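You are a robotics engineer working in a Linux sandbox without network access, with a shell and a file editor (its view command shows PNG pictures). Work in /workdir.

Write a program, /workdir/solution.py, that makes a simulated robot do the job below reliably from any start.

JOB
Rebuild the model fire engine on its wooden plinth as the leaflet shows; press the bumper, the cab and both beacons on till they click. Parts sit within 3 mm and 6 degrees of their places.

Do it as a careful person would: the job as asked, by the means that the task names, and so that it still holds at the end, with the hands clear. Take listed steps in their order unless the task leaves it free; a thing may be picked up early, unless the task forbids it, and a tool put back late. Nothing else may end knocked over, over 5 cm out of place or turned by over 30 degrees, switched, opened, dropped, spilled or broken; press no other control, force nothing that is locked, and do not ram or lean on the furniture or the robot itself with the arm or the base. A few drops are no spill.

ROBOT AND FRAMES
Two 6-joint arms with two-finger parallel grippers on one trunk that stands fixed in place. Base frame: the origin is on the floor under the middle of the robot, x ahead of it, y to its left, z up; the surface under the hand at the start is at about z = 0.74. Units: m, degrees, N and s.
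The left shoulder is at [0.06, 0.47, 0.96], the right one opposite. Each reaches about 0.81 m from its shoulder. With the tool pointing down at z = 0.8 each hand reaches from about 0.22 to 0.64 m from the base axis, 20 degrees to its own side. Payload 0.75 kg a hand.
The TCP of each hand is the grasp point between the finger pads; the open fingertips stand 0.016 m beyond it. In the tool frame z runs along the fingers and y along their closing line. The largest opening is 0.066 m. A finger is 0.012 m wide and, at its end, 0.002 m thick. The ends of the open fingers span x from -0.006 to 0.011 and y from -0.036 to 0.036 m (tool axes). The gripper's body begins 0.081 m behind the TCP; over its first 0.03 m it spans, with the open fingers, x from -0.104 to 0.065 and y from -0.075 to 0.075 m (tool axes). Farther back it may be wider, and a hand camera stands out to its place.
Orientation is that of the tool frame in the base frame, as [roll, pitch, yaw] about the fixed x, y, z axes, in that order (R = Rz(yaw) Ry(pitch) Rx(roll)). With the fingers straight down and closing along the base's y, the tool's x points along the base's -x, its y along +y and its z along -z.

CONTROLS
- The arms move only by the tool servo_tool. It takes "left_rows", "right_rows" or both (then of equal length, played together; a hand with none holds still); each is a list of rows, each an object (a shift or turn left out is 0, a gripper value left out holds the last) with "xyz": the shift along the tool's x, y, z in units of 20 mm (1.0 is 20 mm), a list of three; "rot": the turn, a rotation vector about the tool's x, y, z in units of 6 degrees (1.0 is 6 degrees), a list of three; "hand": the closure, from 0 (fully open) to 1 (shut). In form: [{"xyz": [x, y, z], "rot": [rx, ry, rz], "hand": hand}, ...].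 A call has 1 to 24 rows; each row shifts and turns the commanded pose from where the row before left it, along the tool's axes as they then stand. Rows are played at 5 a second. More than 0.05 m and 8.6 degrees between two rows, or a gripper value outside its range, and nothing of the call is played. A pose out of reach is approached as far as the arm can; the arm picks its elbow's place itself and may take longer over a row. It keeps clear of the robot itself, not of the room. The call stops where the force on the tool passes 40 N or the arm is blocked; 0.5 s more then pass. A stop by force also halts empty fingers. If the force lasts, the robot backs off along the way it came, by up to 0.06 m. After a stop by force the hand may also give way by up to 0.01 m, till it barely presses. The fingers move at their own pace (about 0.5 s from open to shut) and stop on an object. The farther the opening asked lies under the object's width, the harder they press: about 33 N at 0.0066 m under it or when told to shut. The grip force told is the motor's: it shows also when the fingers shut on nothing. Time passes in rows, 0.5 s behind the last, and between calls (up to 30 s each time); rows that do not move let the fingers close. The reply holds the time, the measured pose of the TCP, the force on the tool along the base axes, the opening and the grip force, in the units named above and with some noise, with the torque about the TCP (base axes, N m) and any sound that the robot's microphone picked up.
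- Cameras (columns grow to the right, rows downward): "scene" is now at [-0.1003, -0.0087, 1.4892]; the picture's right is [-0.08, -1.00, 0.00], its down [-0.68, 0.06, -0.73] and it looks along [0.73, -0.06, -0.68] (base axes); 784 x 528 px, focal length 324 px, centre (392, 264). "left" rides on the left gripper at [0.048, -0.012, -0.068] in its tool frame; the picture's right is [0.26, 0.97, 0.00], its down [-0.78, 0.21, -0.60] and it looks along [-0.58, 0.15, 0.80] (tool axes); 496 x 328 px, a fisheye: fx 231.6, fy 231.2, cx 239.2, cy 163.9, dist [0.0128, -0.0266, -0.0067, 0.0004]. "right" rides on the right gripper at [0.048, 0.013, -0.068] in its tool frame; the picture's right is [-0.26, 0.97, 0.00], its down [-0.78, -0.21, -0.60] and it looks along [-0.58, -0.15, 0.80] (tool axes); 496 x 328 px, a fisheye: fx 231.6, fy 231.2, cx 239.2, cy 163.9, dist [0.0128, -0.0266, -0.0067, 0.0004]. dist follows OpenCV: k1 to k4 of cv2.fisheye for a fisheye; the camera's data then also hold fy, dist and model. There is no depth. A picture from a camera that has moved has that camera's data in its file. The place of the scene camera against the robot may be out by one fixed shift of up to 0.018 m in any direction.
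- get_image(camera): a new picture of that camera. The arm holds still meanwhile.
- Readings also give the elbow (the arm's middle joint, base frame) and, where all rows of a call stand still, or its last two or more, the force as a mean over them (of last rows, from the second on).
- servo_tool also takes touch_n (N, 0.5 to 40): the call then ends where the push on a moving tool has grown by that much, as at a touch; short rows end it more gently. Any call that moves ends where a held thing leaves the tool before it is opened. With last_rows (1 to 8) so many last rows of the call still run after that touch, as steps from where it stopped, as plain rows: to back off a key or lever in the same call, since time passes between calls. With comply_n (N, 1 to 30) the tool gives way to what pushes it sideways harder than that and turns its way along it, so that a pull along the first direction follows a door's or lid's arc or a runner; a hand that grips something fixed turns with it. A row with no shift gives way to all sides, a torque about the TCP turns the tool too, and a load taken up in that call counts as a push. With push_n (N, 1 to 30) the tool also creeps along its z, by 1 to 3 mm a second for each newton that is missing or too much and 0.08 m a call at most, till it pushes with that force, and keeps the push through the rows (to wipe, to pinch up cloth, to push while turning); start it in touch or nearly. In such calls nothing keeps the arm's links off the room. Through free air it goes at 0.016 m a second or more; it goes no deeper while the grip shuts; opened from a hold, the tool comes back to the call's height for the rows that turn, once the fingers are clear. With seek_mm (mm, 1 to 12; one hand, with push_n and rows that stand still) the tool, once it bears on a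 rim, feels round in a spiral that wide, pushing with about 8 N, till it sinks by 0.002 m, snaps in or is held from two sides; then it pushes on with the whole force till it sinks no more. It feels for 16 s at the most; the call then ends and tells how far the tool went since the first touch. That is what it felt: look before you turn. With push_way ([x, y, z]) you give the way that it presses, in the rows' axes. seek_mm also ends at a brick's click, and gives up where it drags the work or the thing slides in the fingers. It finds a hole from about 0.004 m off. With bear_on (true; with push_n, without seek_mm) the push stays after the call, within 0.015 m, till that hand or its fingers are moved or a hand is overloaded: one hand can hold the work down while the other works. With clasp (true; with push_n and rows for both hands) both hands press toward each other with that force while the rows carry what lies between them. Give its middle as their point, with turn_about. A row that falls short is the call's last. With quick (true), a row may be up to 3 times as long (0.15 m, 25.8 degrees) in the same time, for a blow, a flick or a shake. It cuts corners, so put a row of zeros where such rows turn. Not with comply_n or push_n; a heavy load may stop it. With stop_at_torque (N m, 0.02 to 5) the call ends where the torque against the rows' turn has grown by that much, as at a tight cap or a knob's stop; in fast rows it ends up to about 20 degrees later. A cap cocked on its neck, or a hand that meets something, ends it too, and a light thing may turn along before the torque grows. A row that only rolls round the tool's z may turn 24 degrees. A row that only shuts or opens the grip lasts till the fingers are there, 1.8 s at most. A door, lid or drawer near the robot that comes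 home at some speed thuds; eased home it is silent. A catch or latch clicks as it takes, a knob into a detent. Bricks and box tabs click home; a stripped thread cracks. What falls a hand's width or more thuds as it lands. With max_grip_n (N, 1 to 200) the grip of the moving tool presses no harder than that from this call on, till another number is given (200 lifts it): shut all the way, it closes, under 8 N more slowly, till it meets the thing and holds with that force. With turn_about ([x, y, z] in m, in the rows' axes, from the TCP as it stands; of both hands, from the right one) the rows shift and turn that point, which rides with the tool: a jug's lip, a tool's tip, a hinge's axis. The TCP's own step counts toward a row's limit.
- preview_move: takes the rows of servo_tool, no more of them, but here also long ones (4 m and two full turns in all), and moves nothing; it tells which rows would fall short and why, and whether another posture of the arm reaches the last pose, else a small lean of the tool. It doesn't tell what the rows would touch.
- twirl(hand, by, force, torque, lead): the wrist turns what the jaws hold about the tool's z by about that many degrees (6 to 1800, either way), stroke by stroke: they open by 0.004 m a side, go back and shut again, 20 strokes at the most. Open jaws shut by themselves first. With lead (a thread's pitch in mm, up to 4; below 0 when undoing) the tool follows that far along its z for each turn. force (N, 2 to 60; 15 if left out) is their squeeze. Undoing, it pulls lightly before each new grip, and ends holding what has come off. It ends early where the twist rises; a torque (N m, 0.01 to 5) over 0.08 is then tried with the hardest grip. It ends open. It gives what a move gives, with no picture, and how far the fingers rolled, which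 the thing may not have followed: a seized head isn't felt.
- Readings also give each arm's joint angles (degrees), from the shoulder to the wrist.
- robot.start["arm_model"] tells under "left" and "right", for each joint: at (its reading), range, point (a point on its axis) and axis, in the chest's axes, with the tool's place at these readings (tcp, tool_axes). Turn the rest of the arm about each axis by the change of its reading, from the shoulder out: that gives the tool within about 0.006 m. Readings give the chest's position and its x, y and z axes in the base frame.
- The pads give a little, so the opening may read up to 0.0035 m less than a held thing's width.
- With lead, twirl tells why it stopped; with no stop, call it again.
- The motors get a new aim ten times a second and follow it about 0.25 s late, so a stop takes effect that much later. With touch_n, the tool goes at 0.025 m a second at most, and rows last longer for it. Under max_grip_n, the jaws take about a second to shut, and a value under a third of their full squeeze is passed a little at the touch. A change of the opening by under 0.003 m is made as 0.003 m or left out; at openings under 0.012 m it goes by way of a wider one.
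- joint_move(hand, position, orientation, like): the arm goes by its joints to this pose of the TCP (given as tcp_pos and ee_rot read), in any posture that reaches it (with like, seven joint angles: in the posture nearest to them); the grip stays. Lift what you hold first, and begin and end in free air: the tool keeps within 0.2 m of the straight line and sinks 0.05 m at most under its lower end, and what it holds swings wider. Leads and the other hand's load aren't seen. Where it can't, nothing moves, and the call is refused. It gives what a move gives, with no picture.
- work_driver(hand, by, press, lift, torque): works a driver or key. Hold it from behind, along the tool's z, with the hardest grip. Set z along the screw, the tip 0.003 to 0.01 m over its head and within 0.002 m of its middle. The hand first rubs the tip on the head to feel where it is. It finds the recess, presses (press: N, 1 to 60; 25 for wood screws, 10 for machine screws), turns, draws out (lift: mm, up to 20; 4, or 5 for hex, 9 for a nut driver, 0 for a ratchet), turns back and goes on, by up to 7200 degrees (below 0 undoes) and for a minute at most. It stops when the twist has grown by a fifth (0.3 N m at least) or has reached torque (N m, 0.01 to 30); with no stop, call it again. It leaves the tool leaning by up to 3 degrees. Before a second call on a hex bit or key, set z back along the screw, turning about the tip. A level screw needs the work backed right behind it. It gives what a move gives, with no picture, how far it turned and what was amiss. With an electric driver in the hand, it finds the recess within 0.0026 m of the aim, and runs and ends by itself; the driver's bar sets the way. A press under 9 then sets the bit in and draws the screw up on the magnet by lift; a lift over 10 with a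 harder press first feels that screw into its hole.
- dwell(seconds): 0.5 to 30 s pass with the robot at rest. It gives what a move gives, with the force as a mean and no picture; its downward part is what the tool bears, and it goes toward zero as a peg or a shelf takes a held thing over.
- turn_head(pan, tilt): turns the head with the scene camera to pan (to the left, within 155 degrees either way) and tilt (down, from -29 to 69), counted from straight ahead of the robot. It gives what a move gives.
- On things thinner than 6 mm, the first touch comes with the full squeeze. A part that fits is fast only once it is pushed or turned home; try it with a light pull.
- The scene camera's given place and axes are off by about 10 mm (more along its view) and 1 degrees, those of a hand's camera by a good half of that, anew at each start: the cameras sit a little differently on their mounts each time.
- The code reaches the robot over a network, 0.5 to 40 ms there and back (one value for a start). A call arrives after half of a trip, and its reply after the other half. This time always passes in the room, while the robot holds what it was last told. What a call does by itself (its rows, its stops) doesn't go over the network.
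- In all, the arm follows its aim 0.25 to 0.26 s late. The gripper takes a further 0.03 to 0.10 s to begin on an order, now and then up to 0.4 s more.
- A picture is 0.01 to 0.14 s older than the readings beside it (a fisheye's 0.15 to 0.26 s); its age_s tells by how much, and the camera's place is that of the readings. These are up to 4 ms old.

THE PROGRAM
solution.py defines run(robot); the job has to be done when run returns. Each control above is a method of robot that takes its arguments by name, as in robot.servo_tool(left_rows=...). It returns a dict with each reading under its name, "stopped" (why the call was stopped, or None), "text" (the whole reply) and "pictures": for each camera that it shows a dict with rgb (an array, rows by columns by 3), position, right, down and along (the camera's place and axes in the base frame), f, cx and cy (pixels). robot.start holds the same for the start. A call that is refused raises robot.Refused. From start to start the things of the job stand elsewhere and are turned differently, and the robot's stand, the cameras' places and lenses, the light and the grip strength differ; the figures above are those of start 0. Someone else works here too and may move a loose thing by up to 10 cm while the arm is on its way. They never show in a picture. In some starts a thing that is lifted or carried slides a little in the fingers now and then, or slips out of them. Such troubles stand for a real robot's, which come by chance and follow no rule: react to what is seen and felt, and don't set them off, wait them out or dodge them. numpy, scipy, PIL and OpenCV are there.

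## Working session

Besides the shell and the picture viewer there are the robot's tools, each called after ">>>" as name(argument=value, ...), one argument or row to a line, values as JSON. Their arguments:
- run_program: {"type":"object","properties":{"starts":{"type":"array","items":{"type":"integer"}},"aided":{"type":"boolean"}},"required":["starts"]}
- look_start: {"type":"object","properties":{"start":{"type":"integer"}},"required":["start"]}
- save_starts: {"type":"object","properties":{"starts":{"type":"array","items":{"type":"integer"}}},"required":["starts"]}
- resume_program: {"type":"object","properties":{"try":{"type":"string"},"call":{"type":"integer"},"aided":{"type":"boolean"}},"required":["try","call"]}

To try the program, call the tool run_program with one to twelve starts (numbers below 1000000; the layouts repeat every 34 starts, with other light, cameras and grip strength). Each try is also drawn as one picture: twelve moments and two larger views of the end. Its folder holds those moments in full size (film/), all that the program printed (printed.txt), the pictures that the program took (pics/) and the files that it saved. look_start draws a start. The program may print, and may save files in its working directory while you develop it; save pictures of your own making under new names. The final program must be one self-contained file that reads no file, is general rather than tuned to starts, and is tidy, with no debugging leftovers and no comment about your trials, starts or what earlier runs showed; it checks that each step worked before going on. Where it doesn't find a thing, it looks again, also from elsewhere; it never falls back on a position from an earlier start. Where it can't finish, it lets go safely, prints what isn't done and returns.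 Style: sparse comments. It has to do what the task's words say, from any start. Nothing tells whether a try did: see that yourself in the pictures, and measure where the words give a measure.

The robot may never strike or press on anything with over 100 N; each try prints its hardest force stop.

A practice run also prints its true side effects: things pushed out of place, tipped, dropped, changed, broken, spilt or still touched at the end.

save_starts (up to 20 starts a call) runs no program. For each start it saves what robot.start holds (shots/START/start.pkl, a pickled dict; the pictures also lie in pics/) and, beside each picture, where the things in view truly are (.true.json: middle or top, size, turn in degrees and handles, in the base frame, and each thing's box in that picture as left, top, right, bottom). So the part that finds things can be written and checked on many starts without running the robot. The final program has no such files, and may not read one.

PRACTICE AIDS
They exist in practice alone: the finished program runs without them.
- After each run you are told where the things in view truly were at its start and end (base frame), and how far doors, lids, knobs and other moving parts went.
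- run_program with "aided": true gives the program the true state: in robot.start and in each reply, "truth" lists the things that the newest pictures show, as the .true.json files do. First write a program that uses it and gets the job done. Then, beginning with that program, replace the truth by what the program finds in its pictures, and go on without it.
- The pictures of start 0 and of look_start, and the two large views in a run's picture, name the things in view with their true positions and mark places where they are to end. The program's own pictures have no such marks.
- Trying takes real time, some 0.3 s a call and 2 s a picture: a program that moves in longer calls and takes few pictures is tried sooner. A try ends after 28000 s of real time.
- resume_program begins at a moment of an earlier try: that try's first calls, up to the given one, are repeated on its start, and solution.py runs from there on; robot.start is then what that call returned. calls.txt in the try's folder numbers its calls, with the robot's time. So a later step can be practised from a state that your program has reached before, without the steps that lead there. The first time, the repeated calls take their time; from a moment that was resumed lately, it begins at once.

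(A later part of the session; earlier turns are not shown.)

```bash
cd /workdir && cat src/g_scene.py src/h_arm.py lay.py
```

```text
# What is known of the table

PLAUSIBLE = 0.8


class Thing:
    def __init__(self, shape, T, kind=None):
        self.shape, self.T, self.kind = shape, T, kind
        self.pictures = []

    @property
    def centre(self):
        return apply(self.T, self.shape.middle)


class Scene:
    def __init__(self):
        self.board = Thing(Shape([block(MAT, *BOARD, (TABLE, 0))], 2), pose())
        self.things = [self.board]

    def gap(self, shape, T, skip=(), within=12.0):
        """How far the shape at T is from the table and all on it, told up to 'within'."""
        best = min(apply(T, shape.corners)[:, 2].min() - TABLE, within)
        centre = apply(T, shape.middle)
        for thing in self.things:
            if thing not in skip and np.linalg.norm(thing.centre - centre) < thing.shape.radius + shape.radius + best:
                best = min(best, gap_between(shape, T, thing.shape, thing.T, within))
        return best

    def hand_gap(self, tool, opening, skip=(), within=12.0):
        fingers = min(self.gap(FINGER, T, skip, within) for T in finger_poses(tool, opening))
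        return min(fingers, self.gap(BODY, tool, skip, within + 4) - 4)

    def screens(self, thing, eye):
        """The things that may stand between the eye and this one."""
        sight, out = thing.centre - eye, []
        for other in self.things[1:]:
            t = np.clip((other.centre - eye) @ sight / (sight @ sight), 0, 1)
            if other is not thing and np.linalg.norm(eye + t * sight - other.centre) < other.shape.radius + thing.shape.radius:
                out.append((other.shape, other.T))
        return out

    def fit(self, thing, pictures, prior, **options):
        views = [(pic, np.eye(4), self.screens(thing, pic.T[:3, 3])) for pic in pictures]
        return fit_shape(thing.shape, thing.T, views, prior, **options)

    def unexplained(self, pic, skip=()):
        """The picture without the things that are known."""
        free = pic.free
        for thing in self.things[1:]:
            if thing not in skip:
                free = free & ~grown(pic.covered(thing.shape.solids, thing.T), 4 if thing.kind else 9)
        return pic.seen_from(pic.T, free)

    def weigh(self, kind, peaks, views):
        """A loose part fitted from each of these poses, and from those that it is easily taken for."""
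        pictures, fits = [view.whole for view in views], []
        starts = [climb(kind.shape, resting(kind.shape, T), views) for T in peaks]
        starts += [T @ mistake for T in [T for T in starts if T[2, 2] > 0.9][:1] for mistake in kind.mistakes]
        for T in starts:
            fit = Thing(kind.shape, None, kind)
            for reaches in ((5, 3), (3, 2)):
                fit.T = resting(kind.shape, T)
                T, _, fit.share = self.fit(fit, pictures, rest_prior(fit, 3, 8), reaches=reaches)
            (fit.score,), (fit.area,) = colour_score(kind.shape, [T], views)
            fit.T, fit.pictures, fit.red = T, pictures, red_match(kind.shape, T, views)
            fits.append(fit)
        return fits

    def explain(self, kinds, cells, views):
        """The best fit of each kind that may be what lies on these cells."""
        centre, size, _ = cv2.minAreaRect(cells[:, :2].astype(np.float32))
        views = best_views(views, cells[thinned(len(cells), 50)], 4 + (max(size) > 150) * 2)
        hues = sum(np.maximum(evidence_at(pic, cells[:, None], np.arange(ANY)), 0).sum(0) for pic in views)
        peaks = {}
        for kind in kinds:
            length = kind.shape.size.max()
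            if 0.3 * max(size) < length < 2.2 * max(size) + 10 and hues[kind.paints].max() > 0.5 * hues.max():
                peaks[kind] = search(kind, views, np.array(centre), min(8 + abs(max(size) - length) / 2, 60))
        least = max([0.62 * found[0][0] for found in peaks.values()] + [10])
        fits = [self.weigh(kind, [T for k, (score, T) in enumerate(found) if score > least and (k < 4 or T[2, 2] > 0.9)], views)
                for kind, found in peaks.items()]
        return [champion(some, max(fit.area for fit in sum(fits, []))) for some in fits if some]

    def detect(self, kinds, pictures):
        """Finds parts of these kinds among what lies unexplained in the pictures, and adds them."""
        kinds, found, known = list(kinds), [], {}
        views = [self.unexplained(pic) for pic in pictures]
        while kinds:
            patches = blobs(views)
            worth, fits = np.zeros((len(patches), len(kinds))), {}
            for i, cells in enumerate(patches):
                key = (*np.rint(cells.mean(0) / 2), len(cells) // 8)
                if key not in known:
                    known[key] = self.explain(set(kinds), cells, views)
                for fit, (j, kind) in itertools.product(known[key], enumerate(kinds)):
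                    if fit.kind is kind and fit.merit > PLAUSIBLE:
                        worth[i, j], fits[i, j] = (fit.merit - 0.6) * fit.score ** 0.15, fit
            chosen = [fits[pair] for pair in zip(*linear_sum_assignment(-worth)) if pair in fits]
            if not chosen:
                break
            bar = min(max(fit.merit for fit in chosen) - 0.15, 1.25)
            for fit in sorted(chosen, key=lambda fit: -fit.score):
                if fit.merit >= bar and all(gap_between(fit.shape, fit.T, other.shape, other.T, 1) > -2 for other in found):
                    self.things.append(fit)
                    found.append(fit)
                    kinds.remove(fit.kind)
                    for view in views:
                        view.free = view.free & ~grown(view.covered(fit.shape.solids, fit.T), 4)
                elif fit.merit >= bar:
                    fit.merit = 0
        return found


def champion(fits, area):
    """The best of a part's fits. Its lead tells by how much it beats those in other poses."""
    for fit in fits:
        fit.merit = fit.score / max(area, 1) + fit.share - 0.07 * (fit.T[2, 2] < 0.7) - 0.03 * (fit.T[2, 2] < -0.7)
    best = max(fits, key=lambda fit: fit.merit + 0.6 * fit.red)
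    best.lead = min((best.merit - fit.merit + 0.6 * (best.red - fit.red) for fit in fits if fit.kind.differ(fit.T, best.T)), default=1)
    return best


def resting(shape, T):
    """The pose in which a thing with T's lower face lies there: flat, or across the board's edge."""
    down = np.argmax(np.abs(T[2, :3]))
    normal = T[:3, down] * np.sign(T[2, down])
    R = turn(unit(np.cross(normal, UP)) * np.arccos(min(normal[2], 1))) @ T[:3, :3]
    centre = apply(T, shape.middle)
    beyond = np.abs(centre[:2]) - BOARD
    tips = [np.eye(3)]
    if -1 < beyond.max() < shape.radius:
        away = unit(np.maximum(beyond, 0) if beyond.min() > 0 else np.eye(2)[beyond.argmax()]) * np.sign(centre[:2])
        tips = [turn(np.cross(UP, [*away, 0]) * a * DEG) for a in range(30)]
    points = (shape.probes - shape.middle) @ np.swapaxes(np.array(tips) @ R, 1, 2)
    out = (np.abs(points[..., :2] + centre[:2]) - BOARD).max(2)
    heights = (np.clip(-8 * out, TABLE, 0) - points[..., 2]).max(1)
    k = np.argmin(heights + 0.002 * np.arange(len(tips)))
    return pose([*centre[:2], heights[k]], tips[k] @ R) @ pose(-shape.middle)


def rest_prior(thing, shift, angle):
    """How a thing at rest can be off: freely along the table, hardly at all in height and tilt."""
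    beyond = (np.abs(thing.centre[:2]) - BOARD).max()
    if np.abs(thing.T[2, :3]).max() < 0.9998 or abs(beyond) < 4:
        return spread(np.array([shift, shift, 1.0]), np.array([2.5, 2.5, angle]))
    return spread(np.array([shift, shift, 0.1]), np.array([0.1, 0.1, angle]))


def gap_between(a, A, b, B, within):
    relative = inv(B) @ A
    return min(b.distance(apply(relative, a.probes), within).min(), a.distance(apply(inv(relative), b.probes), within).min())


def find_board(pic):
    """The board's pose in the base frame, roughly, from the head's picture."""
    step, top = 4.0, 748.0
    x, y = np.meshgrid(np.arange(-100, 1000, step), np.arange(-800, 800, step))
    bright = blur(pic.rgb, 1.0).sum(2) > 1.5 * np.median(pic.rgb.sum(2)[pic.green]) if pic.green.any() else pic.green
    merit = np.where(pic.green, 1, np.where(bright, -0.7, 0)).astype(np.float32) * pic.free
    found = []
    for yaw in np.arange(-20, 20.1, 0.5) * DEG:
        cells = sample(merit, pic.project(np.stack([x, y, np.full_like(x, top)], 2) @ rz(yaw).T))
        cover = cv2.blur(cells, tuple(int(n) for n in 2 * BOARD / step), borderType=cv2.BORDER_CONSTANT)
        best = cover > cover.max() - 0.002
        found.append((cover.max(), pose(rz(yaw) @ [x[best].mean(), y[best].mean(), top], rz(yaw))))
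    cover, T = max(found, key=lambda pair: pair[0])
    return T if cover > 0.35 else None


# Moving an arm

OPEN = 66.0
LOWEST, HIGHEST = np.array([[-100, -95, 31, -160, 18, -165], [100, 65, 170, 160, 120, 165]]) * DEG


def sag(q):
    return (np.array([0, 1.3 * gravity_load(q)[1], 0.65, 0, 0, 0])) * DEG


def stiction(q):
    return np.array([0.17, 0.2 + 0.65 * abs(gravity_load(q)[1]), 0.3, 0.2, 0.2, 0.2]) * DEG


class Arm:
    """One arm. Its poses are the gripper's true ones in the world frame."""

    def __init__(self, robot, side, world_from_base, scene):
        self.robot, self.side, self.scene = robot, side, scene
        self.outward = 1 if side == "left" else -1
        self.shoulder = np.array([60, 470 * self.outward, 960.0])
        self.sounds = ""
        self.read(robot.start)
        self.mount = inv(self.reading) @ Picture(robot.start["pictures"][side]).told
        self.cal = Calibration(self.shoulder, self.mount, world_from_base)
        self.trim, self.told = np.zeros(6), None
        self.opening, self.load, self.finger_margin = OPEN, None, None

    def read(self, reply):
        turned = Rotation.from_euler("xyz", reply[self.side + "_ee_rot"], degrees=True).as_matrix()
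        self.reading = pose(1000 * np.array(reply[self.side + "_tcp_pos"]), turned)
        self.q = inverse(self.shoulder, self.reading)[0]
        self.width = 1000 * reply[self.side + "_gripper_width"]
        self.reply = reply
        self.sounds += reply.get("heard") or ""

    @property
    def tool(self):
        return self.cal.camera(self.q) @ inv(self.mount)

    def joints(self, tool):
        return self.cal.joints(tool @ self.mount)

    def strain(self, tools, upright=1.0):
        """How awkward these tool poses are; infinite where out of reach."""
        q, span = self.cal.true_joints(tools @ self.mount)
        q = q - self.cal.x[:6]
        lean = np.arccos(np.clip(-tools[..., 2, 2], -1, 1))
        cost = (upright * (lean / (30 * DEG)) ** 2 + (np.maximum(span - 540, 0) / 35) ** 2 + 0.3 * (q[..., 5] / np.pi) ** 2
                + (np.maximum(np.maximum(LOWEST - q, q - HIGHEST) / (15 * DEG) + 1, 0) ** 2).sum(-1))
        return np.where(((q > LOWEST) & (q < HIGHEST)).all(-1), cost, np.inf)

    def jump(self, q):
        """Goes by the joints to these readings; this also makes the commanded pose known."""
        self.told = forward(self.shoulder, q - sag(q))
        angles = Rotation.from_matrix(self.told[:3, :3]).as_euler("xyz", degrees=True)
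        self.read(self.robot.joint_move(hand=self.side, position=(self.told[:3, 3] / 1000).tolist(), orientation=angles.tolist()))

    def play(self, commands, **options):
        """Commands these joint angles in turn. False if the robot stopped short."""
        rows = []
        for q in commands:
            goal = forward(self.shoulder, np.clip(q, LOWEST - 7 * DEG, HIGHEST + 4 * DEG))
            whole = offset(goal, self.told)
            count = int(max(np.linalg.norm(whole[:3]) / 48, np.linalg.norm(whole[3:]) / (8.3 * DEG))) + 1
            for _ in range(count):
                step = whole.reshape(2, 3) @ self.told[:3, :3] / count
                rows.append({"xyz": (step[0] / 20).tolist(), "rot": (step[1] / (6 * DEG)).tolist()})
                self.told = nudge(self.told, whole / count)
        return all(self.send(rows[i:i + 24], **options) for i in range(0, len(rows), 24))

    def send(self, rows, **options):
        self.read(self.robot.servo_tool(**{self.side + "_rows": rows}, **options))
        if self.reply["stopped"]:
            self.told = self.reading
        return not self.reply["stopped"]

    def grip(self, opening, **options):
        self.opening = opening
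        return self.send([{"hand": 1 - opening / OPEN}, {}], **options)

    def glide(self, corners, pace=35.0, rest=1):
        """Runs through these poses on straight legs, easing into each."""
        commands, start, q0 = [], self.tool, self.q
        for corner in corners:
            q1 = self.joints(corner)
            count = int(1.3 * max(np.linalg.norm((corner - start)[:3, 3]) / pace, np.abs(q1 - q0).max() / (8 * DEG))) + 1
            for u in np.arange(1, count + 1) / count:
                q = self.joints(self.between(start, corner, 0.5 * u + 0.25 * (1 - np.cos(np.pi * u))))
                commands.append(q - sag(q) + self.trim + np.clip((q1 - q0) / DEG, -1, 1) * stiction(q))
            start, q0 = corner, q1
        going = self.play(commands + commands[-1:] * rest)
        lag = self.q - sag(self.q) - inverse(self.shoulder, self.told)[0]
        if going and (np.abs(lag) > stiction(self.q) + 1.2 * DEG).any() and self.room(self.tool) > 8:
            self.trim[:] = 0
            self.jump(self.q)
        return going

    def between(self, a, b, u):
        q = self.joints(a) * (1 - u) + self.joints(b) * u
        return pose(a[:3, 3] * (1 - u) + b[:3, 3] * u, (self.cal.camera(q) @ inv(self.mount))[:3, :3])

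    def room(self, tool):
        skip = [self.load.thing] if self.load else []
        gap = self.scene.hand_gap(tool, self.width, skip, 20)
        return min(gap, self.scene.gap(self.load.thing.shape, tool @ self.load.place, skip, 20)) if self.load else gap

    def clear(self, a, b, margin):
        count = int(max(np.linalg.norm((b - a)[:3, 3]) / 15, np.abs(self.joints(b) - self.joints(a)).max() / (7 * DEG))) + 2
        return all(self.room(self.between(a, b, u)) > margin for u in np.linspace(0, 1, count))

    def route(self, start, goal):
        """Up, across at the lowest height that is free, and down."""
        for height in max(start[2, 3], goal[2, 3]) + np.arange(0, 180, 20):
            a, b = raised(start, height - start[2, 3]), raised(goal, height - goal[2, 3])
            if self.clear(a, b, 16) and self.clear(start, a, min(self.room(start) - 2, 4)) and self.clear(b, goal, min(self.room(goal) - 2, 4)):
                return [a, b, goal]
        return None

    def travel(self, goal):
        start = self.tool
        corners = self.route(start, goal)
        if corners is None:
            hub = pose((-60, 250 * self.outward, 200), ry(np.pi))
            legs = self.route(start, hub), self.route(hub, goal)
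            if None in legs:
                raise Trouble("no free way for the %s hand" % self.side)
            corners = legs[0] + legs[1]
        corners = [c for c, last in zip(corners, [start] + corners) if np.abs(c - last).max() > 1e-3] or [goal]
        return self.glide(corners)

    def step(self, goal, point=PAD, learn=True):
        """One small move toward the goal against the joints' friction. The big joints make up for the wrist."""
        q = self.joints(goal)
        moves = np.abs(q - self.q) > np.array([0, 0, 0, 0.3, 0.3, 0.25]) * DEG
        q = np.where(moves, q, self.q)

        def tip(joints):
            return apply(self.cal.camera(joints) @ inv(self.mount), point)

        J = np.array([tip(q + d) - tip(q) for d in np.eye(6)[:3] * 1e-4]).T * 1e4
        q[:3] += np.linalg.solve(J, apply(goal, point) - tip(q))
        moves[:3] = np.abs(q - self.q)[:3] * np.linalg.norm(J, axis=0) > 0.25
        going = self.play([q - sag(q) + self.trim + moves * np.sign(q - self.q) * stiction(q)])
        if learn:
            self.trim = np.clip(self.trim + moves * np.clip(0.6 * (q - self.q), -0.3 * DEG, 0.3 * DEG), -DEG, DEG)
        return going

    def relax(self):
        return self.play([self.q - sag(self.q) + self.trim])

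    def miss(self, goal, point=PAD):
        return apply(self.tool, point) - apply(goal, point)

    def settle(self, goal, point=PAD, within=0.6, tries=10):
        for _ in range(tries):
            miss = self.miss(goal, point)
            if np.hypot(*miss[:2]) < within and abs(miss[2]) < 1.5 * within and np.linalg.norm(offset(self.tool, goal)[3:]) < 0.7 * DEG:
                return True
            self.step(goal, point)
        return False

    def vantage(self, target, distance, heading, tilt):
        """A free pose, as near to the wish as may be, from which the camera looks at the target."""
        tools, costs = [], []
        for swing, dip, farther in itertools.product((0, 20, -20, 45, -45, 80, -80), (0, 10, -10, 20, 30), (1, 1.2, 1.45)):
            R = rz((heading + swing) * DEG) @ ry(np.pi - (tilt + dip) * DEG)
            tools.append(pose(target - R[:, 2] * distance * farther, R @ ry(36 * DEG)) @ pose(-self.mount[:3, 3]))
            costs.append((swing / 30) ** 2 + (dip / 12) ** 2 + 6 * (farther - 1))
        costs = costs + self.strain(np.array(tools), 0.1)
        return next((tools[i] for i in np.argsort(costs) if costs[i] < np.inf and self.room(tools[i]) > 14), None)

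    def look(self):
        self.read(self.robot.dwell(seconds=0.5))
        pic = Picture(self.robot.get_image(camera=self.side)["pictures"][self.side])
        sight = sight_grid(pic, self.cal.camera(self.q), self.cal.doubt(self.q))
        if sight:
            self.cal.learn(self.q, *sight)
        pic.T, pic.sure, pic.q, pic.opening = self.cal.camera(self.q), bool(sight), self.q, self.width
        if self.finger_margin:
            self.mask_fingers(pic)
        return pic

    def mask_fingers(self, pic):
        for T in finger_poses(pic.T @ inv(self.mount), pic.opening):
            pic.free = (pic.free & ~grown(pic.covered(FINGER.solids[:1], T), self.finger_margin)
                        & ~grown(pic.covered(FINGER.solids[1:], T), 2 * self.finger_margin))

    def fit_fingers(self, pictures):
        """Finds how the camera sits against the fingers."""
        guess = inv(nudge(self.cal.mount, self.cal.x[12:18]))
        views = []
        for pic in pictures:
            tips = pic.seen_from(np.eye(4))
            for place in finger_poses(np.eye(4), pic.opening):
                cut = [(BLACK, block(BLACK, 25, (-10, 25), (-22, 30))[1])]
                views.append((tips.seen_from(np.eye(4), pic.frame & tips.covered(cut, guess @ place)), place, []))
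        tool, _, share = fit_shape(FINGERTIP, guess, views, spread(2.5, 2.5), (14, 10, 7, 5, 3, 2, 2))
        self.mount, self.finger_margin = inv(tool), 3
        return share


class Trouble(Exception):
    """Something didn't go as planned."""
from dev import *
def truth_of(s):
    out={}
    for c in ('scene','left','right'):
        for t in json.load(open('shots/%d/pics/000_%s.true.json'%(s,c)))['things']:
            k=t['name']
            if 'beacon' in k:
                ks=[n for n in out if 'beacon' in n and np.hypot(*(np.array(out[n]['centre'])-t['centre'])[:2])<0.005]
                k=ks[0] if ks else 'amber beacon %d'%sum('beacon' in n for n in out)
            out[k]=t
    return out
if __name__=='__main__':
    names=set()
    for s in range(34):
        T=truth_of(s); names|=set(T)
        f=lambda n:[(np.round(np.array(t['centre'])*1000).astype(int).tolist(),t['yaw']) for k,t in T.items() if n in k]
        print(s,len(T),f('board'),f('chassis'),f('leaflet'))
    print(names)
NAMES={'bumper':'front bumper','headlight panel':'headlight panel','siren':'siren','bell':'brass bell','interior':'cab interior','cab':'fire engine cab','left beacon':'amber beacon 0','right beacon':'amber beacon 1','cradle':'boom cradle','engine cover':'engine cover','ladder':'yellow ladder','locker':'tool locker','turret':'boom turret','main boom':'main boom','basket boom':'basket boom','basket':'rescue basket','chassis':'fire engine chassis'}
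def layout(s):
    T=truth_of(s); ch=T['fire engine chassis']; R=rz(((ch['yaw']+180)%180-90)*DEG); W=inv(pose(np.r_[ch['centre'][:2],.748]*1000-R@[72,0,0],R))
    return W,{n:W@pose([*np.array(T[k]['centre'][:2])*1000,T[k]['foot_top_z'][0]*1000],rz(T[k]['yaw']*DEG)) for n,k in NAMES.items() if k in T}
```

```bash
cd /workdir && cat src/m_job.py src/y2.py src/x_log.py dev.py
```

```text
# The job

class Load:
    def __init__(self, thing, place, width):
        self.thing, self.place, self.width = thing, place, width


class Builder:
    def __init__(self, robot):
        self.robot, self.scene, self.arms, self.parts = robot, Scene(), [], {}

    def start(self):
        self.arms = [Arm(self.robot, side, pose(), self.scene) for side in ("left", "right")]
        for arm in self.arms:
            arm.jump(inverse(arm.shoulder, raised(arm.reading, max(1000 - arm.reading[2, 3], 5)))[0])
            self.park(arm)
        board = None
        for pan, tilt in ((-4, 52), (10, 45), (-20, 45), (0, 62)):
            self.robot.turn_head(pan=pan, tilt=tilt)
            self.overview = Picture(self.robot.get_image(camera="scene")["pictures"]["scene"])
            board = find_board(self.overview)
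            if board is not None:
                break
        else:
            raise Trouble("the work board isn't in sight")
        for arm in self.arms:
            arm.cal = Calibration(arm.shoulder, arm.mount, inv(board))
        self.overview.T = inv(board) @ self.overview.told

    def park(self, arm):
        home = pose((290, 480 * arm.outward, 990), ry(np.pi))
        if arm.cal.sightings:
            arm.travel(arm.cal.camera(inverse(arm.shoulder, home)[0]) @ inv(arm.mount))
        else:
            count = int(np.linalg.norm(offset(home, arm.reading)[:3]) / 30) + 2
            q0, q1 = arm.q, inverse(arm.shoulder, home)[0]
            arm.play([q0 + (q1 - q0) * u - sag(q1) for u in np.linspace(0, 1, count)])

    def survey(self, arm):
        s, pictures = arm.outward, []
        for x, y, distance, heading, tilt in SURVEY:
            view = arm.vantage(np.array([x, s * y, 0]), distance, s * heading, tilt)
            if view is not None:
                arm.travel(view)
                pictures.append(arm.look())
        arm.grip(20)
        arm.fit_fingers(pictures[-4:] + [arm.look()])
        arm.grip(OPEN)
        for pic in pictures:
            arm.mask_fingers(pic)
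        self.park(arm)
        return pictures

    def check(self, thing, pic, shift=2.0, angle=3.0, reaches=(5, 3, 2)):
        """Refits a loose thing with a new picture."""
        thing.pictures = thing.pictures[-3:] + [pic]
        thing.T, _, share = self.scene.fit(thing, thing.pictures, rest_prior(thing, shift, angle), reaches=reaches)
        return share

    def pick(self, thing, plan):
        arm = plan.arm
        thing.T = thing.T @ plan.pick_spin
        arm.grip(OPEN)
        arm.travel(raised(thing.T @ plan.grasp, 40))
        self.check(thing, arm.look())
        arm.grip(plan.opening)
        arm.glide([raised(thing.T @ plan.grasp, 14)])
        arm.settle(raised(thing.T @ plan.grasp, 10), within=1.0)
        self.check(thing, arm.look(), reaches=(3, 2))
        for dz in (5, 1.5):
            arm.step(raised(thing.T @ plan.grasp, dz))
        arm.settle(thing.T @ plan.grasp, within=0.8)
        self.check(thing, arm.look(), reaches=(3, 2))
        place = inv(arm.tool) @ thing.T
        arm.grip(0, max_grip_n=25)
        load = arm.load = Load(thing, self.squared(place, plan.grasp), arm.width)
        self.in_hand(arm, arm.look())
        arm.glide([raised(arm.tool, 25)], pace=12)
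        self.in_hand(arm, arm.look())

    @staticmethod
    def squared(place, grasp):
        """Where a part at this place in the hand comes to lie when the jaws have closed on it."""
        middle = apply(grasp, PAD)
        axis, at = place[:3, :3] @ grasp[:3, 1], apply(place, middle)
        R = turn(np.cross(axis, [0, 1, 0])) @ place[:3, :3]
        return pose(at * [1, 0, 1], R) @ pose(-middle)

    def in_hand(self, arm, pic):
        load = arm.load
        view = pic.seen_from(arm.mount)
        load.place, _, share = fit_shape(load.thing.shape, load.place, [(view, np.eye(4), [])],
                                         spread(np.array([0.4, 0.3, 0.3]), 0.7), (4, 3, 2))
        return share

    def seat(self, step):
        return self.parts[step[2]].T @ pose(step[3])

    def watch(self, step, pic, arm):
        """Refits the chassis and the carrier of this step."""
        if arm.load:
            pic = pic.seen_from(pic.T, pic.free & ~grown(pic.covered(arm.load.thing.shape.solids, arm.tool @ arm.load.place), 3))
        chassis = self.parts["chassis"]
        before = chassis.T
        chassis.pictures = chassis.pictures[-2:] + [pic]
        chassis.T = self.scene.fit(chassis, chassis.pictures, rest_prior(chassis, 1.0, 0.5), reaches=(3, 2), most=700)[0]
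        for name, *_ in STEPS:
            if name in self.done:
                self.parts[name].T = chassis.T @ inv(before) @ self.parts[name].T
        if step[2] != "chassis":
            carrier = self.parts[step[2]]
            carrier.T = self.scene.fit(carrier, [pic], spread(np.array([0.3, 0.3, 0.1]), np.array([0.1, 0.1, 0.3])), reaches=(3, 2))[0]


SURVEY = [(-120, 370, 215, 0, 10), (40, 400, 215, 20, 15), (250, 400, 230, 0, 42), (270, 270, 240, -20, 45),
          (130, 300, 200, -30, 25), (90, 90, 260, -45, 25), (-60, 10, 230, -70, 35), (-110, 170, 200, -100, 10),
          (20, 210, 200, -60, 15), (-20, 300, 190, -40, 30)]


def state(arm,goal,point):
    return '%s rot %s F %s w %.1f'%(arm.miss(goal,point),offset(arm.tool,goal)[3:]/DEG,arm.reply[arm.side+'_force'],arm.width)
def place(b,step,p):
    arm=p.arm; t=arm.load.thing; k=t.kind
    n0=len(LOG)
    def goal(): return b.seat(step)@p.goal_spin@inv(arm.load.place)
    def peek():
        pic=arm.look(); S=b.seat(step); b.watch(step,pic,arm); note('   watch',pic.n,fmt(offset(b.seat(step),S))); b.in_hand(arm,pic)
    arm.travel(raised(goal(),k.entry+(40 if k.name=='cab' else 22))); peek()
    point=arm.load.place[:3,3]
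    if k.name in('bumper','turret'):
        for i in range(6):
            q=arm.q; arm.read(arm.robot.dwell(seconds=.5)); pic=Picture(arm.robot.get_image(camera=arm.side)['pictures'][arm.side]); g=sight_grid(pic,arm.cal.camera(arm.q),arm.cal.doubt(arm.q)+np.linalg.inv(spread(1,.3)))
            note('   dwell',(arm.q-q)/DEG,arm.reply[arm.side+'_force'],g and fmt(offset(g[0],arm.cal.camera(arm.q))))
    if k.name=='cab':
        for dz in (40,32,24,18): arm.settle(raised(goal(),dz),point,within=1)
    arm.step(raised(goal(),k.entry+7),point); arm.settle(raised(goal(),k.entry+4),point,within=.8); peek()
    arm.settle(raised(goal(),k.entry+2),point,within=.5)
    for dz in np.arange(k.entry+.5,-3,-1.5):
        arm.step(raised(goal(),dz),point,learn=dz>1 and arm.miss(goal(),point)[2]<dz+3); note('   down %.1f'%dz,state(arm,goal(),point))
    way=(-arm.reading[2,:3]).tolist()
    def seek(**k):
        if arm.send([{}]*3,push_way=way,**k): note('   NOT STOPPED',arm.robot.preview_move(**{arm.side+'_rows':[{}]})['text']); arm.jump(arm.q)
        note('   SEEK',k,state(arm,goal(),point))
    if arm.miss(goal(),point)[2]>(3.6 if k.press else 1.5): peek(); seek(push_n=8,seek_mm=4)
    for f in (12,17,22) if k.press else ():
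        if any('snap' in e[2].get('heard','')+e[2]['text'].split('heard')[-1][:20] for e in LOG[n0:]): break
        seek(push_n=f,seek_mm=1)
    arm.relax(); peek(); note('   end',state(arm,goal(),point))
    tool=arm.tool; op=next((o for o in (arm.width+12,arm.width+7) if b.scene.hand_gap(tool,min(o,OPEN),[t],3)>1.5),arm.width+3.3)
    arm.grip(min(op,OPEN)); arm.load=None; t.T=b.seat(step)@p.goal_spin; b.done.append(step[0]); note('   open',state(arm,t.T@p.grasp,point))
    for dz in (3,7): arm.step(raised(tool,dz)); note('   up',arm.miss(tool))
    arm.glide([raised(tool,35)],pace=10); arm.grip(OPEN)
    pic=arm.look(); T,_,sh=b.scene.fit(t,[pic],spread(np.array([.5,.5,3]),3),reaches=(8,5,3,2)); note('   RESULT',step[0],pic.n,fmt(offset(T,t.T)),'%.2f'%sh,b.robot.truth.get(NAMES[step[0]]))
def run(robot):
    b=Builder(Spy(robot))
    try:
        aided_start(b); L,R=b.arms; last=None
        for step in STEPS:
            n=step[0]
            if n not in b.parts or step[2] not in b.done+['chassis']: continue
            t=b.parts[n]; p=plan_transfer(b.arms,b.scene,t,t.T,b.seat(step)); note(n,p and (p.arm.side,round(p.cost,1),p.width,p.opening,p.grasp[:3,2]))
            if not p: continue
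            if last and last is not p.arm: b.park(last)
            last=p.arm; b.pick(t,p)
            if p.arm.width<3: p.arm.load=None; p.arm.grip(OPEN); continue
            place(b,step,p)
        b.park(last)
    except Exception: note(traceback.format_exc()); print(traceback.format_exc())
    finally: dump()


import pickle, time, traceback
np.set_printoptions(suppress=True, linewidth=220, precision=2)
LOG=[]; NOTES=[]
def fmt(x): return ' '.join('%.2f'%v for v in np.r_[x[:3],x[3:]/DEG])
def note(*a): NOTES.append('[%d] '%len(LOG)+' '.join(str(x) for x in a))
class Spy:
    def __init__(s,robot):
        s.robot=robot; s.start=robot.start; s.Refused=robot.Refused; s.truth={}; s.n=0; s.see(robot.start); s.cpu=0
    def see(s,r):
        for t in r.get('truth') or []:
            k=t['name']
            if 'beacon' in k:
                ks=[n for n in s.truth if 'beacon' in n]
                d=[np.linalg.norm(np.array(s.truth[n]['centre'])-t['centre']) for n in ks]
                k=ks[int(np.argmin(d))] if ks and (min(d)<.005 or len(ks)==2) else 'amber beacon %d'%len(ks)
            s.truth[k]=t
    def __getattr__(s,name):
        def call(**kw):
            r=getattr(s.robot,name)(**kw); s.see(r); d=dict(r)
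            if r.get('pictures'):
                d['pictures']={}
                for c,p in r['pictures'].items(): s.n+=1; d['pictures'][c]={k:v for k,v in p.items() if k!='rgb'}; d['pictures'][c]['n']=s.n
            LOG.append((name,kw,d))
            odd=[l for l in r.get('text','').split('\n') if l and not l.startswith(('time','left','right','chest','head','stops so','stopped in'))]
            if name!='get_image' and (odd or r.get('stopped')): note('   >>',name,str(r.get('stopped'))[:110],odd)
            return r
        return call
NAMES={'bumper':'front bumper','headlight panel':'headlight panel','siren':'siren','bell':'brass bell','interior':'cab interior','cab':'fire engine cab','left beacon':'amber beacon 0','right beacon':'amber beacon 1','cradle':'boom cradle','engine cover':'engine cover','ladder':'yellow ladder','locker':'tool locker','turret':'boom turret','main boom':'main boom','basket boom':'basket boom','basket':'rescue basket','chassis':'fire engine chassis'}
SHOTS=[]
_look=Arm.look
def look(self):
    g=self.cal.camera(self.q); p=_look(self); p.n=self.robot.n
    if not p.sure or np.abs(offset(p.T,g)[:3]).max()>1.5: note('   look',self.side,p.n,p.sure,fmt(offset(p.T,g)))
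    SHOTS.append(dict(n=p.n,side=self.side,T=p.T,mount=self.mount,opening=p.opening,call=len(LOG),things=[(t.kind.name,t.T) for t in self.scene.things if t.kind],load=(self.load.thing.kind.name,self.load.place) if self.load else None))
    return p
Arm.look=look
_settle=Arm.settle
def settle(self,goal,point=PAD,**k):
    n=len(LOG); m=self.miss(goal,point); r=_settle(self,goal,point,**k); note('   settle',r,len(LOG)-n,m,'->',self.miss(goal,point),offset(self.tool,goal)[3:]/DEG,'trim',self.trim/DEG); return r
Arm.settle=settle
def dump(extra=None):
    pickle.dump(dict(log=LOG,shots=SHOTS,extra=extra),open('log.pkl','wb')); open('notes.txt','w').write('\n'.join(NOTES)+'\n')
def truth_pose(b,name):
    t=b.robot.truth[NAMES[name]]; return b.W@pose([*np.array(t['centre'][:2])*1000,t['foot_top_z'][0]*1000],rz(t['yaw']*DEG))
def aided_start(b):
    b.start(); ch=b.robot.truth['fire engine chassis']; R=rz(((ch['yaw']+180)%180-90)*DEG); b.W=inv(pose(np.r_[ch['centre'][:2],.748]*1000-R@[72,0,0],R))
    b.scene.things.append(Thing(Shape([(WHITE,np.array([(205+x,y,z-8) for x,z in ((0,0),(100,285),(200,0)) for y in (-290,290)]))],4),pose()))
    b.parts['chassis']=Thing(CHASSIS.shape,truth_pose(b,'chassis'),CHASSIS); b.scene.things.append(b.parts['chassis']); b.done=[]
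    pics=[p for arm in b.arms for p in b.survey(arm)]
    for arm in b.arms: note(arm.side,'sightings',arm.cal.sightings,'mount vs kin',fmt(offset(arm.mount,nudge(arm.cal.mount,arm.cal.x[12:18]))))
    c=b.parts['chassis']; T0=c.T; c.pictures=[p for p in pics if np.linalg.norm(p.T[:2,3]-c.T[:2,3])<260]
    c.T,_,sh=b.scene.fit(c,c.pictures,rest_prior(c,4,2),reaches=(6,4,3,2),most=700); note('chassis',fmt(offset(c.T,T0)),sh,c.T[:2,3])
    b.W=c.T@inv(T0)@b.W
    for n,k,*_ in STEPS:
        if NAMES[n] in b.robot.truth:
            b.parts[n]=Thing(k.shape,resting(k.shape,truth_pose(b,n)),k); b.scene.things.append(b.parts[n])
    for n,k,*_ in STEPS:
        if n in b.parts:
            t=b.parts[n]; T0=t.T; t.pictures=sorted([p for p in pics if p.shows(p.project(t.centre))],key=lambda p:np.linalg.norm(p.T[:3,3]-t.centre))[:3]
            t.T,_,sh=b.scene.fit(t,t.pictures,rest_prior(t,4,3),reaches=(7,5,3,2)); t.T=resting(k.shape,t.T); note(n,len(t.pictures),fmt(offset(t.T,T0)),'%.2f'%sh)
_in_hand=Builder.in_hand
def in_hand(self,arm,pic):
    P=arm.load.place; r=_in_hand(self,arm,pic); note('   in hand',pic.n,fmt(offset(arm.load.place,P)),'share %.2f'%r,'width %.1f'%arm.width,arm.reply[arm.side+'_grasp_force']); return r
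Builder.in_hand=in_hand
_check=Builder.check
def check(self,thing,pic,**k):
    P=thing.T; r=_check(self,thing,pic,**k); note('   check',pic.n,fmt(offset(thing.T,P)),'share %.2f'%r); return r
Builder.check=check
import os
os.environ['OPENBLAS_NUM_THREADS']='1'
import glob,pickle,sys,time,json
from util import montage,lastrun,loadlog
for f in sorted(glob.glob('/workdir/src/[a-w]_*.py')): exec(compile(open(f).read(),f,'exec'))
np.set_printoptions(suppress=True,linewidth=200,precision=2)
SHO={'left':np.array([60,470,960.]),'right':np.array([60,-470,960.])}
def readpose(r,h): return pose(1000*np.array(r[h+'_tcp_pos']),Rotation.from_euler('xyz',r[h+'_ee_rot'],degrees=True).as_matrix())
def fmt(x): return str(np.r_[x[:3],x[3:]/DEG].round(2))
KINDS={k.name:k for k in [CHASSIS]+[s[1] for s in STEPS]}
class Run:
    def __init__(s,d):
        s.d=d if os.path.isdir(d) else '/workdir/runs/'+d; D=pickle.load(open(s.d+'/log.pkl','rb')); s.log,s.extra=D['log'],D['extra']; s.shots={x['n']:x for x in D['shots']}
        s.data={p['n']:(c,p) for _,_,r in s.log for c,p in (r.get('pictures') or {}).items()}
        s.files=sorted(f for f in glob.glob(s.d+'/pics/*.png') if '/000_' not in f)
    def pic(s,n,mask=True):
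        c,p=s.data[n]; pic=Picture(dict(p,rgb=cv2.imread(s.files[n-1])[:,:,::-1].copy())); pic.n=n
        if n in s.shots:
            x=s.shots[n]; pic.T=x['T']; pic.opening=x['opening']; pic.side=c
            pic.mount=[y for y in s.shots.values() if y['side']==c][-1]['mount']
            if mask:
                a=Arm.__new__(Arm); a.mount=pic.mount; a.finger_margin=3; a.mask_fingers(pic)
        return pic
    def show(s,n,sc=2,only=None):
        from mfit import wire
        pic=s.pic(n,False); x=s.shots.get(n); im=cv2.resize((255*np.clip(pic.rgb/255*1.15,0,1)**.7).astype(np.uint8),None,fx=sc,fy=sc,interpolation=cv2.INTER_CUBIC)
        if not x or only==(): return im
        tool=pic.T@inv(pic.mount)
        for F in finger_poses(tool,x['opening']): im=wire(pic,FINGERTIP,F,sc,im=im,col=(255,0,255)) if np.linalg.det(F)>0 else wire(pic,Shape([(0,FINGER.solids[0][1]*[1,-1,1])]),F@np.diag([1,-1,1,1]),sc,im=im,col=(255,0,255))
        pic=s.pic(n)
        for k,T in x['things']:
            if x['load'] and k==x['load'][0] or only and k not in only: continue
            if apply(inv(pic.T),T[:3,3])[2]>-50: im=wire(pic,KINDS[k].shape,T,sc,im=im)
        if x['load']: im=wire(pic,KINDS[x['load'][0]].shape,tool@x['load'][1],sc,im=im,col=(255,255,0))
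        return im
```

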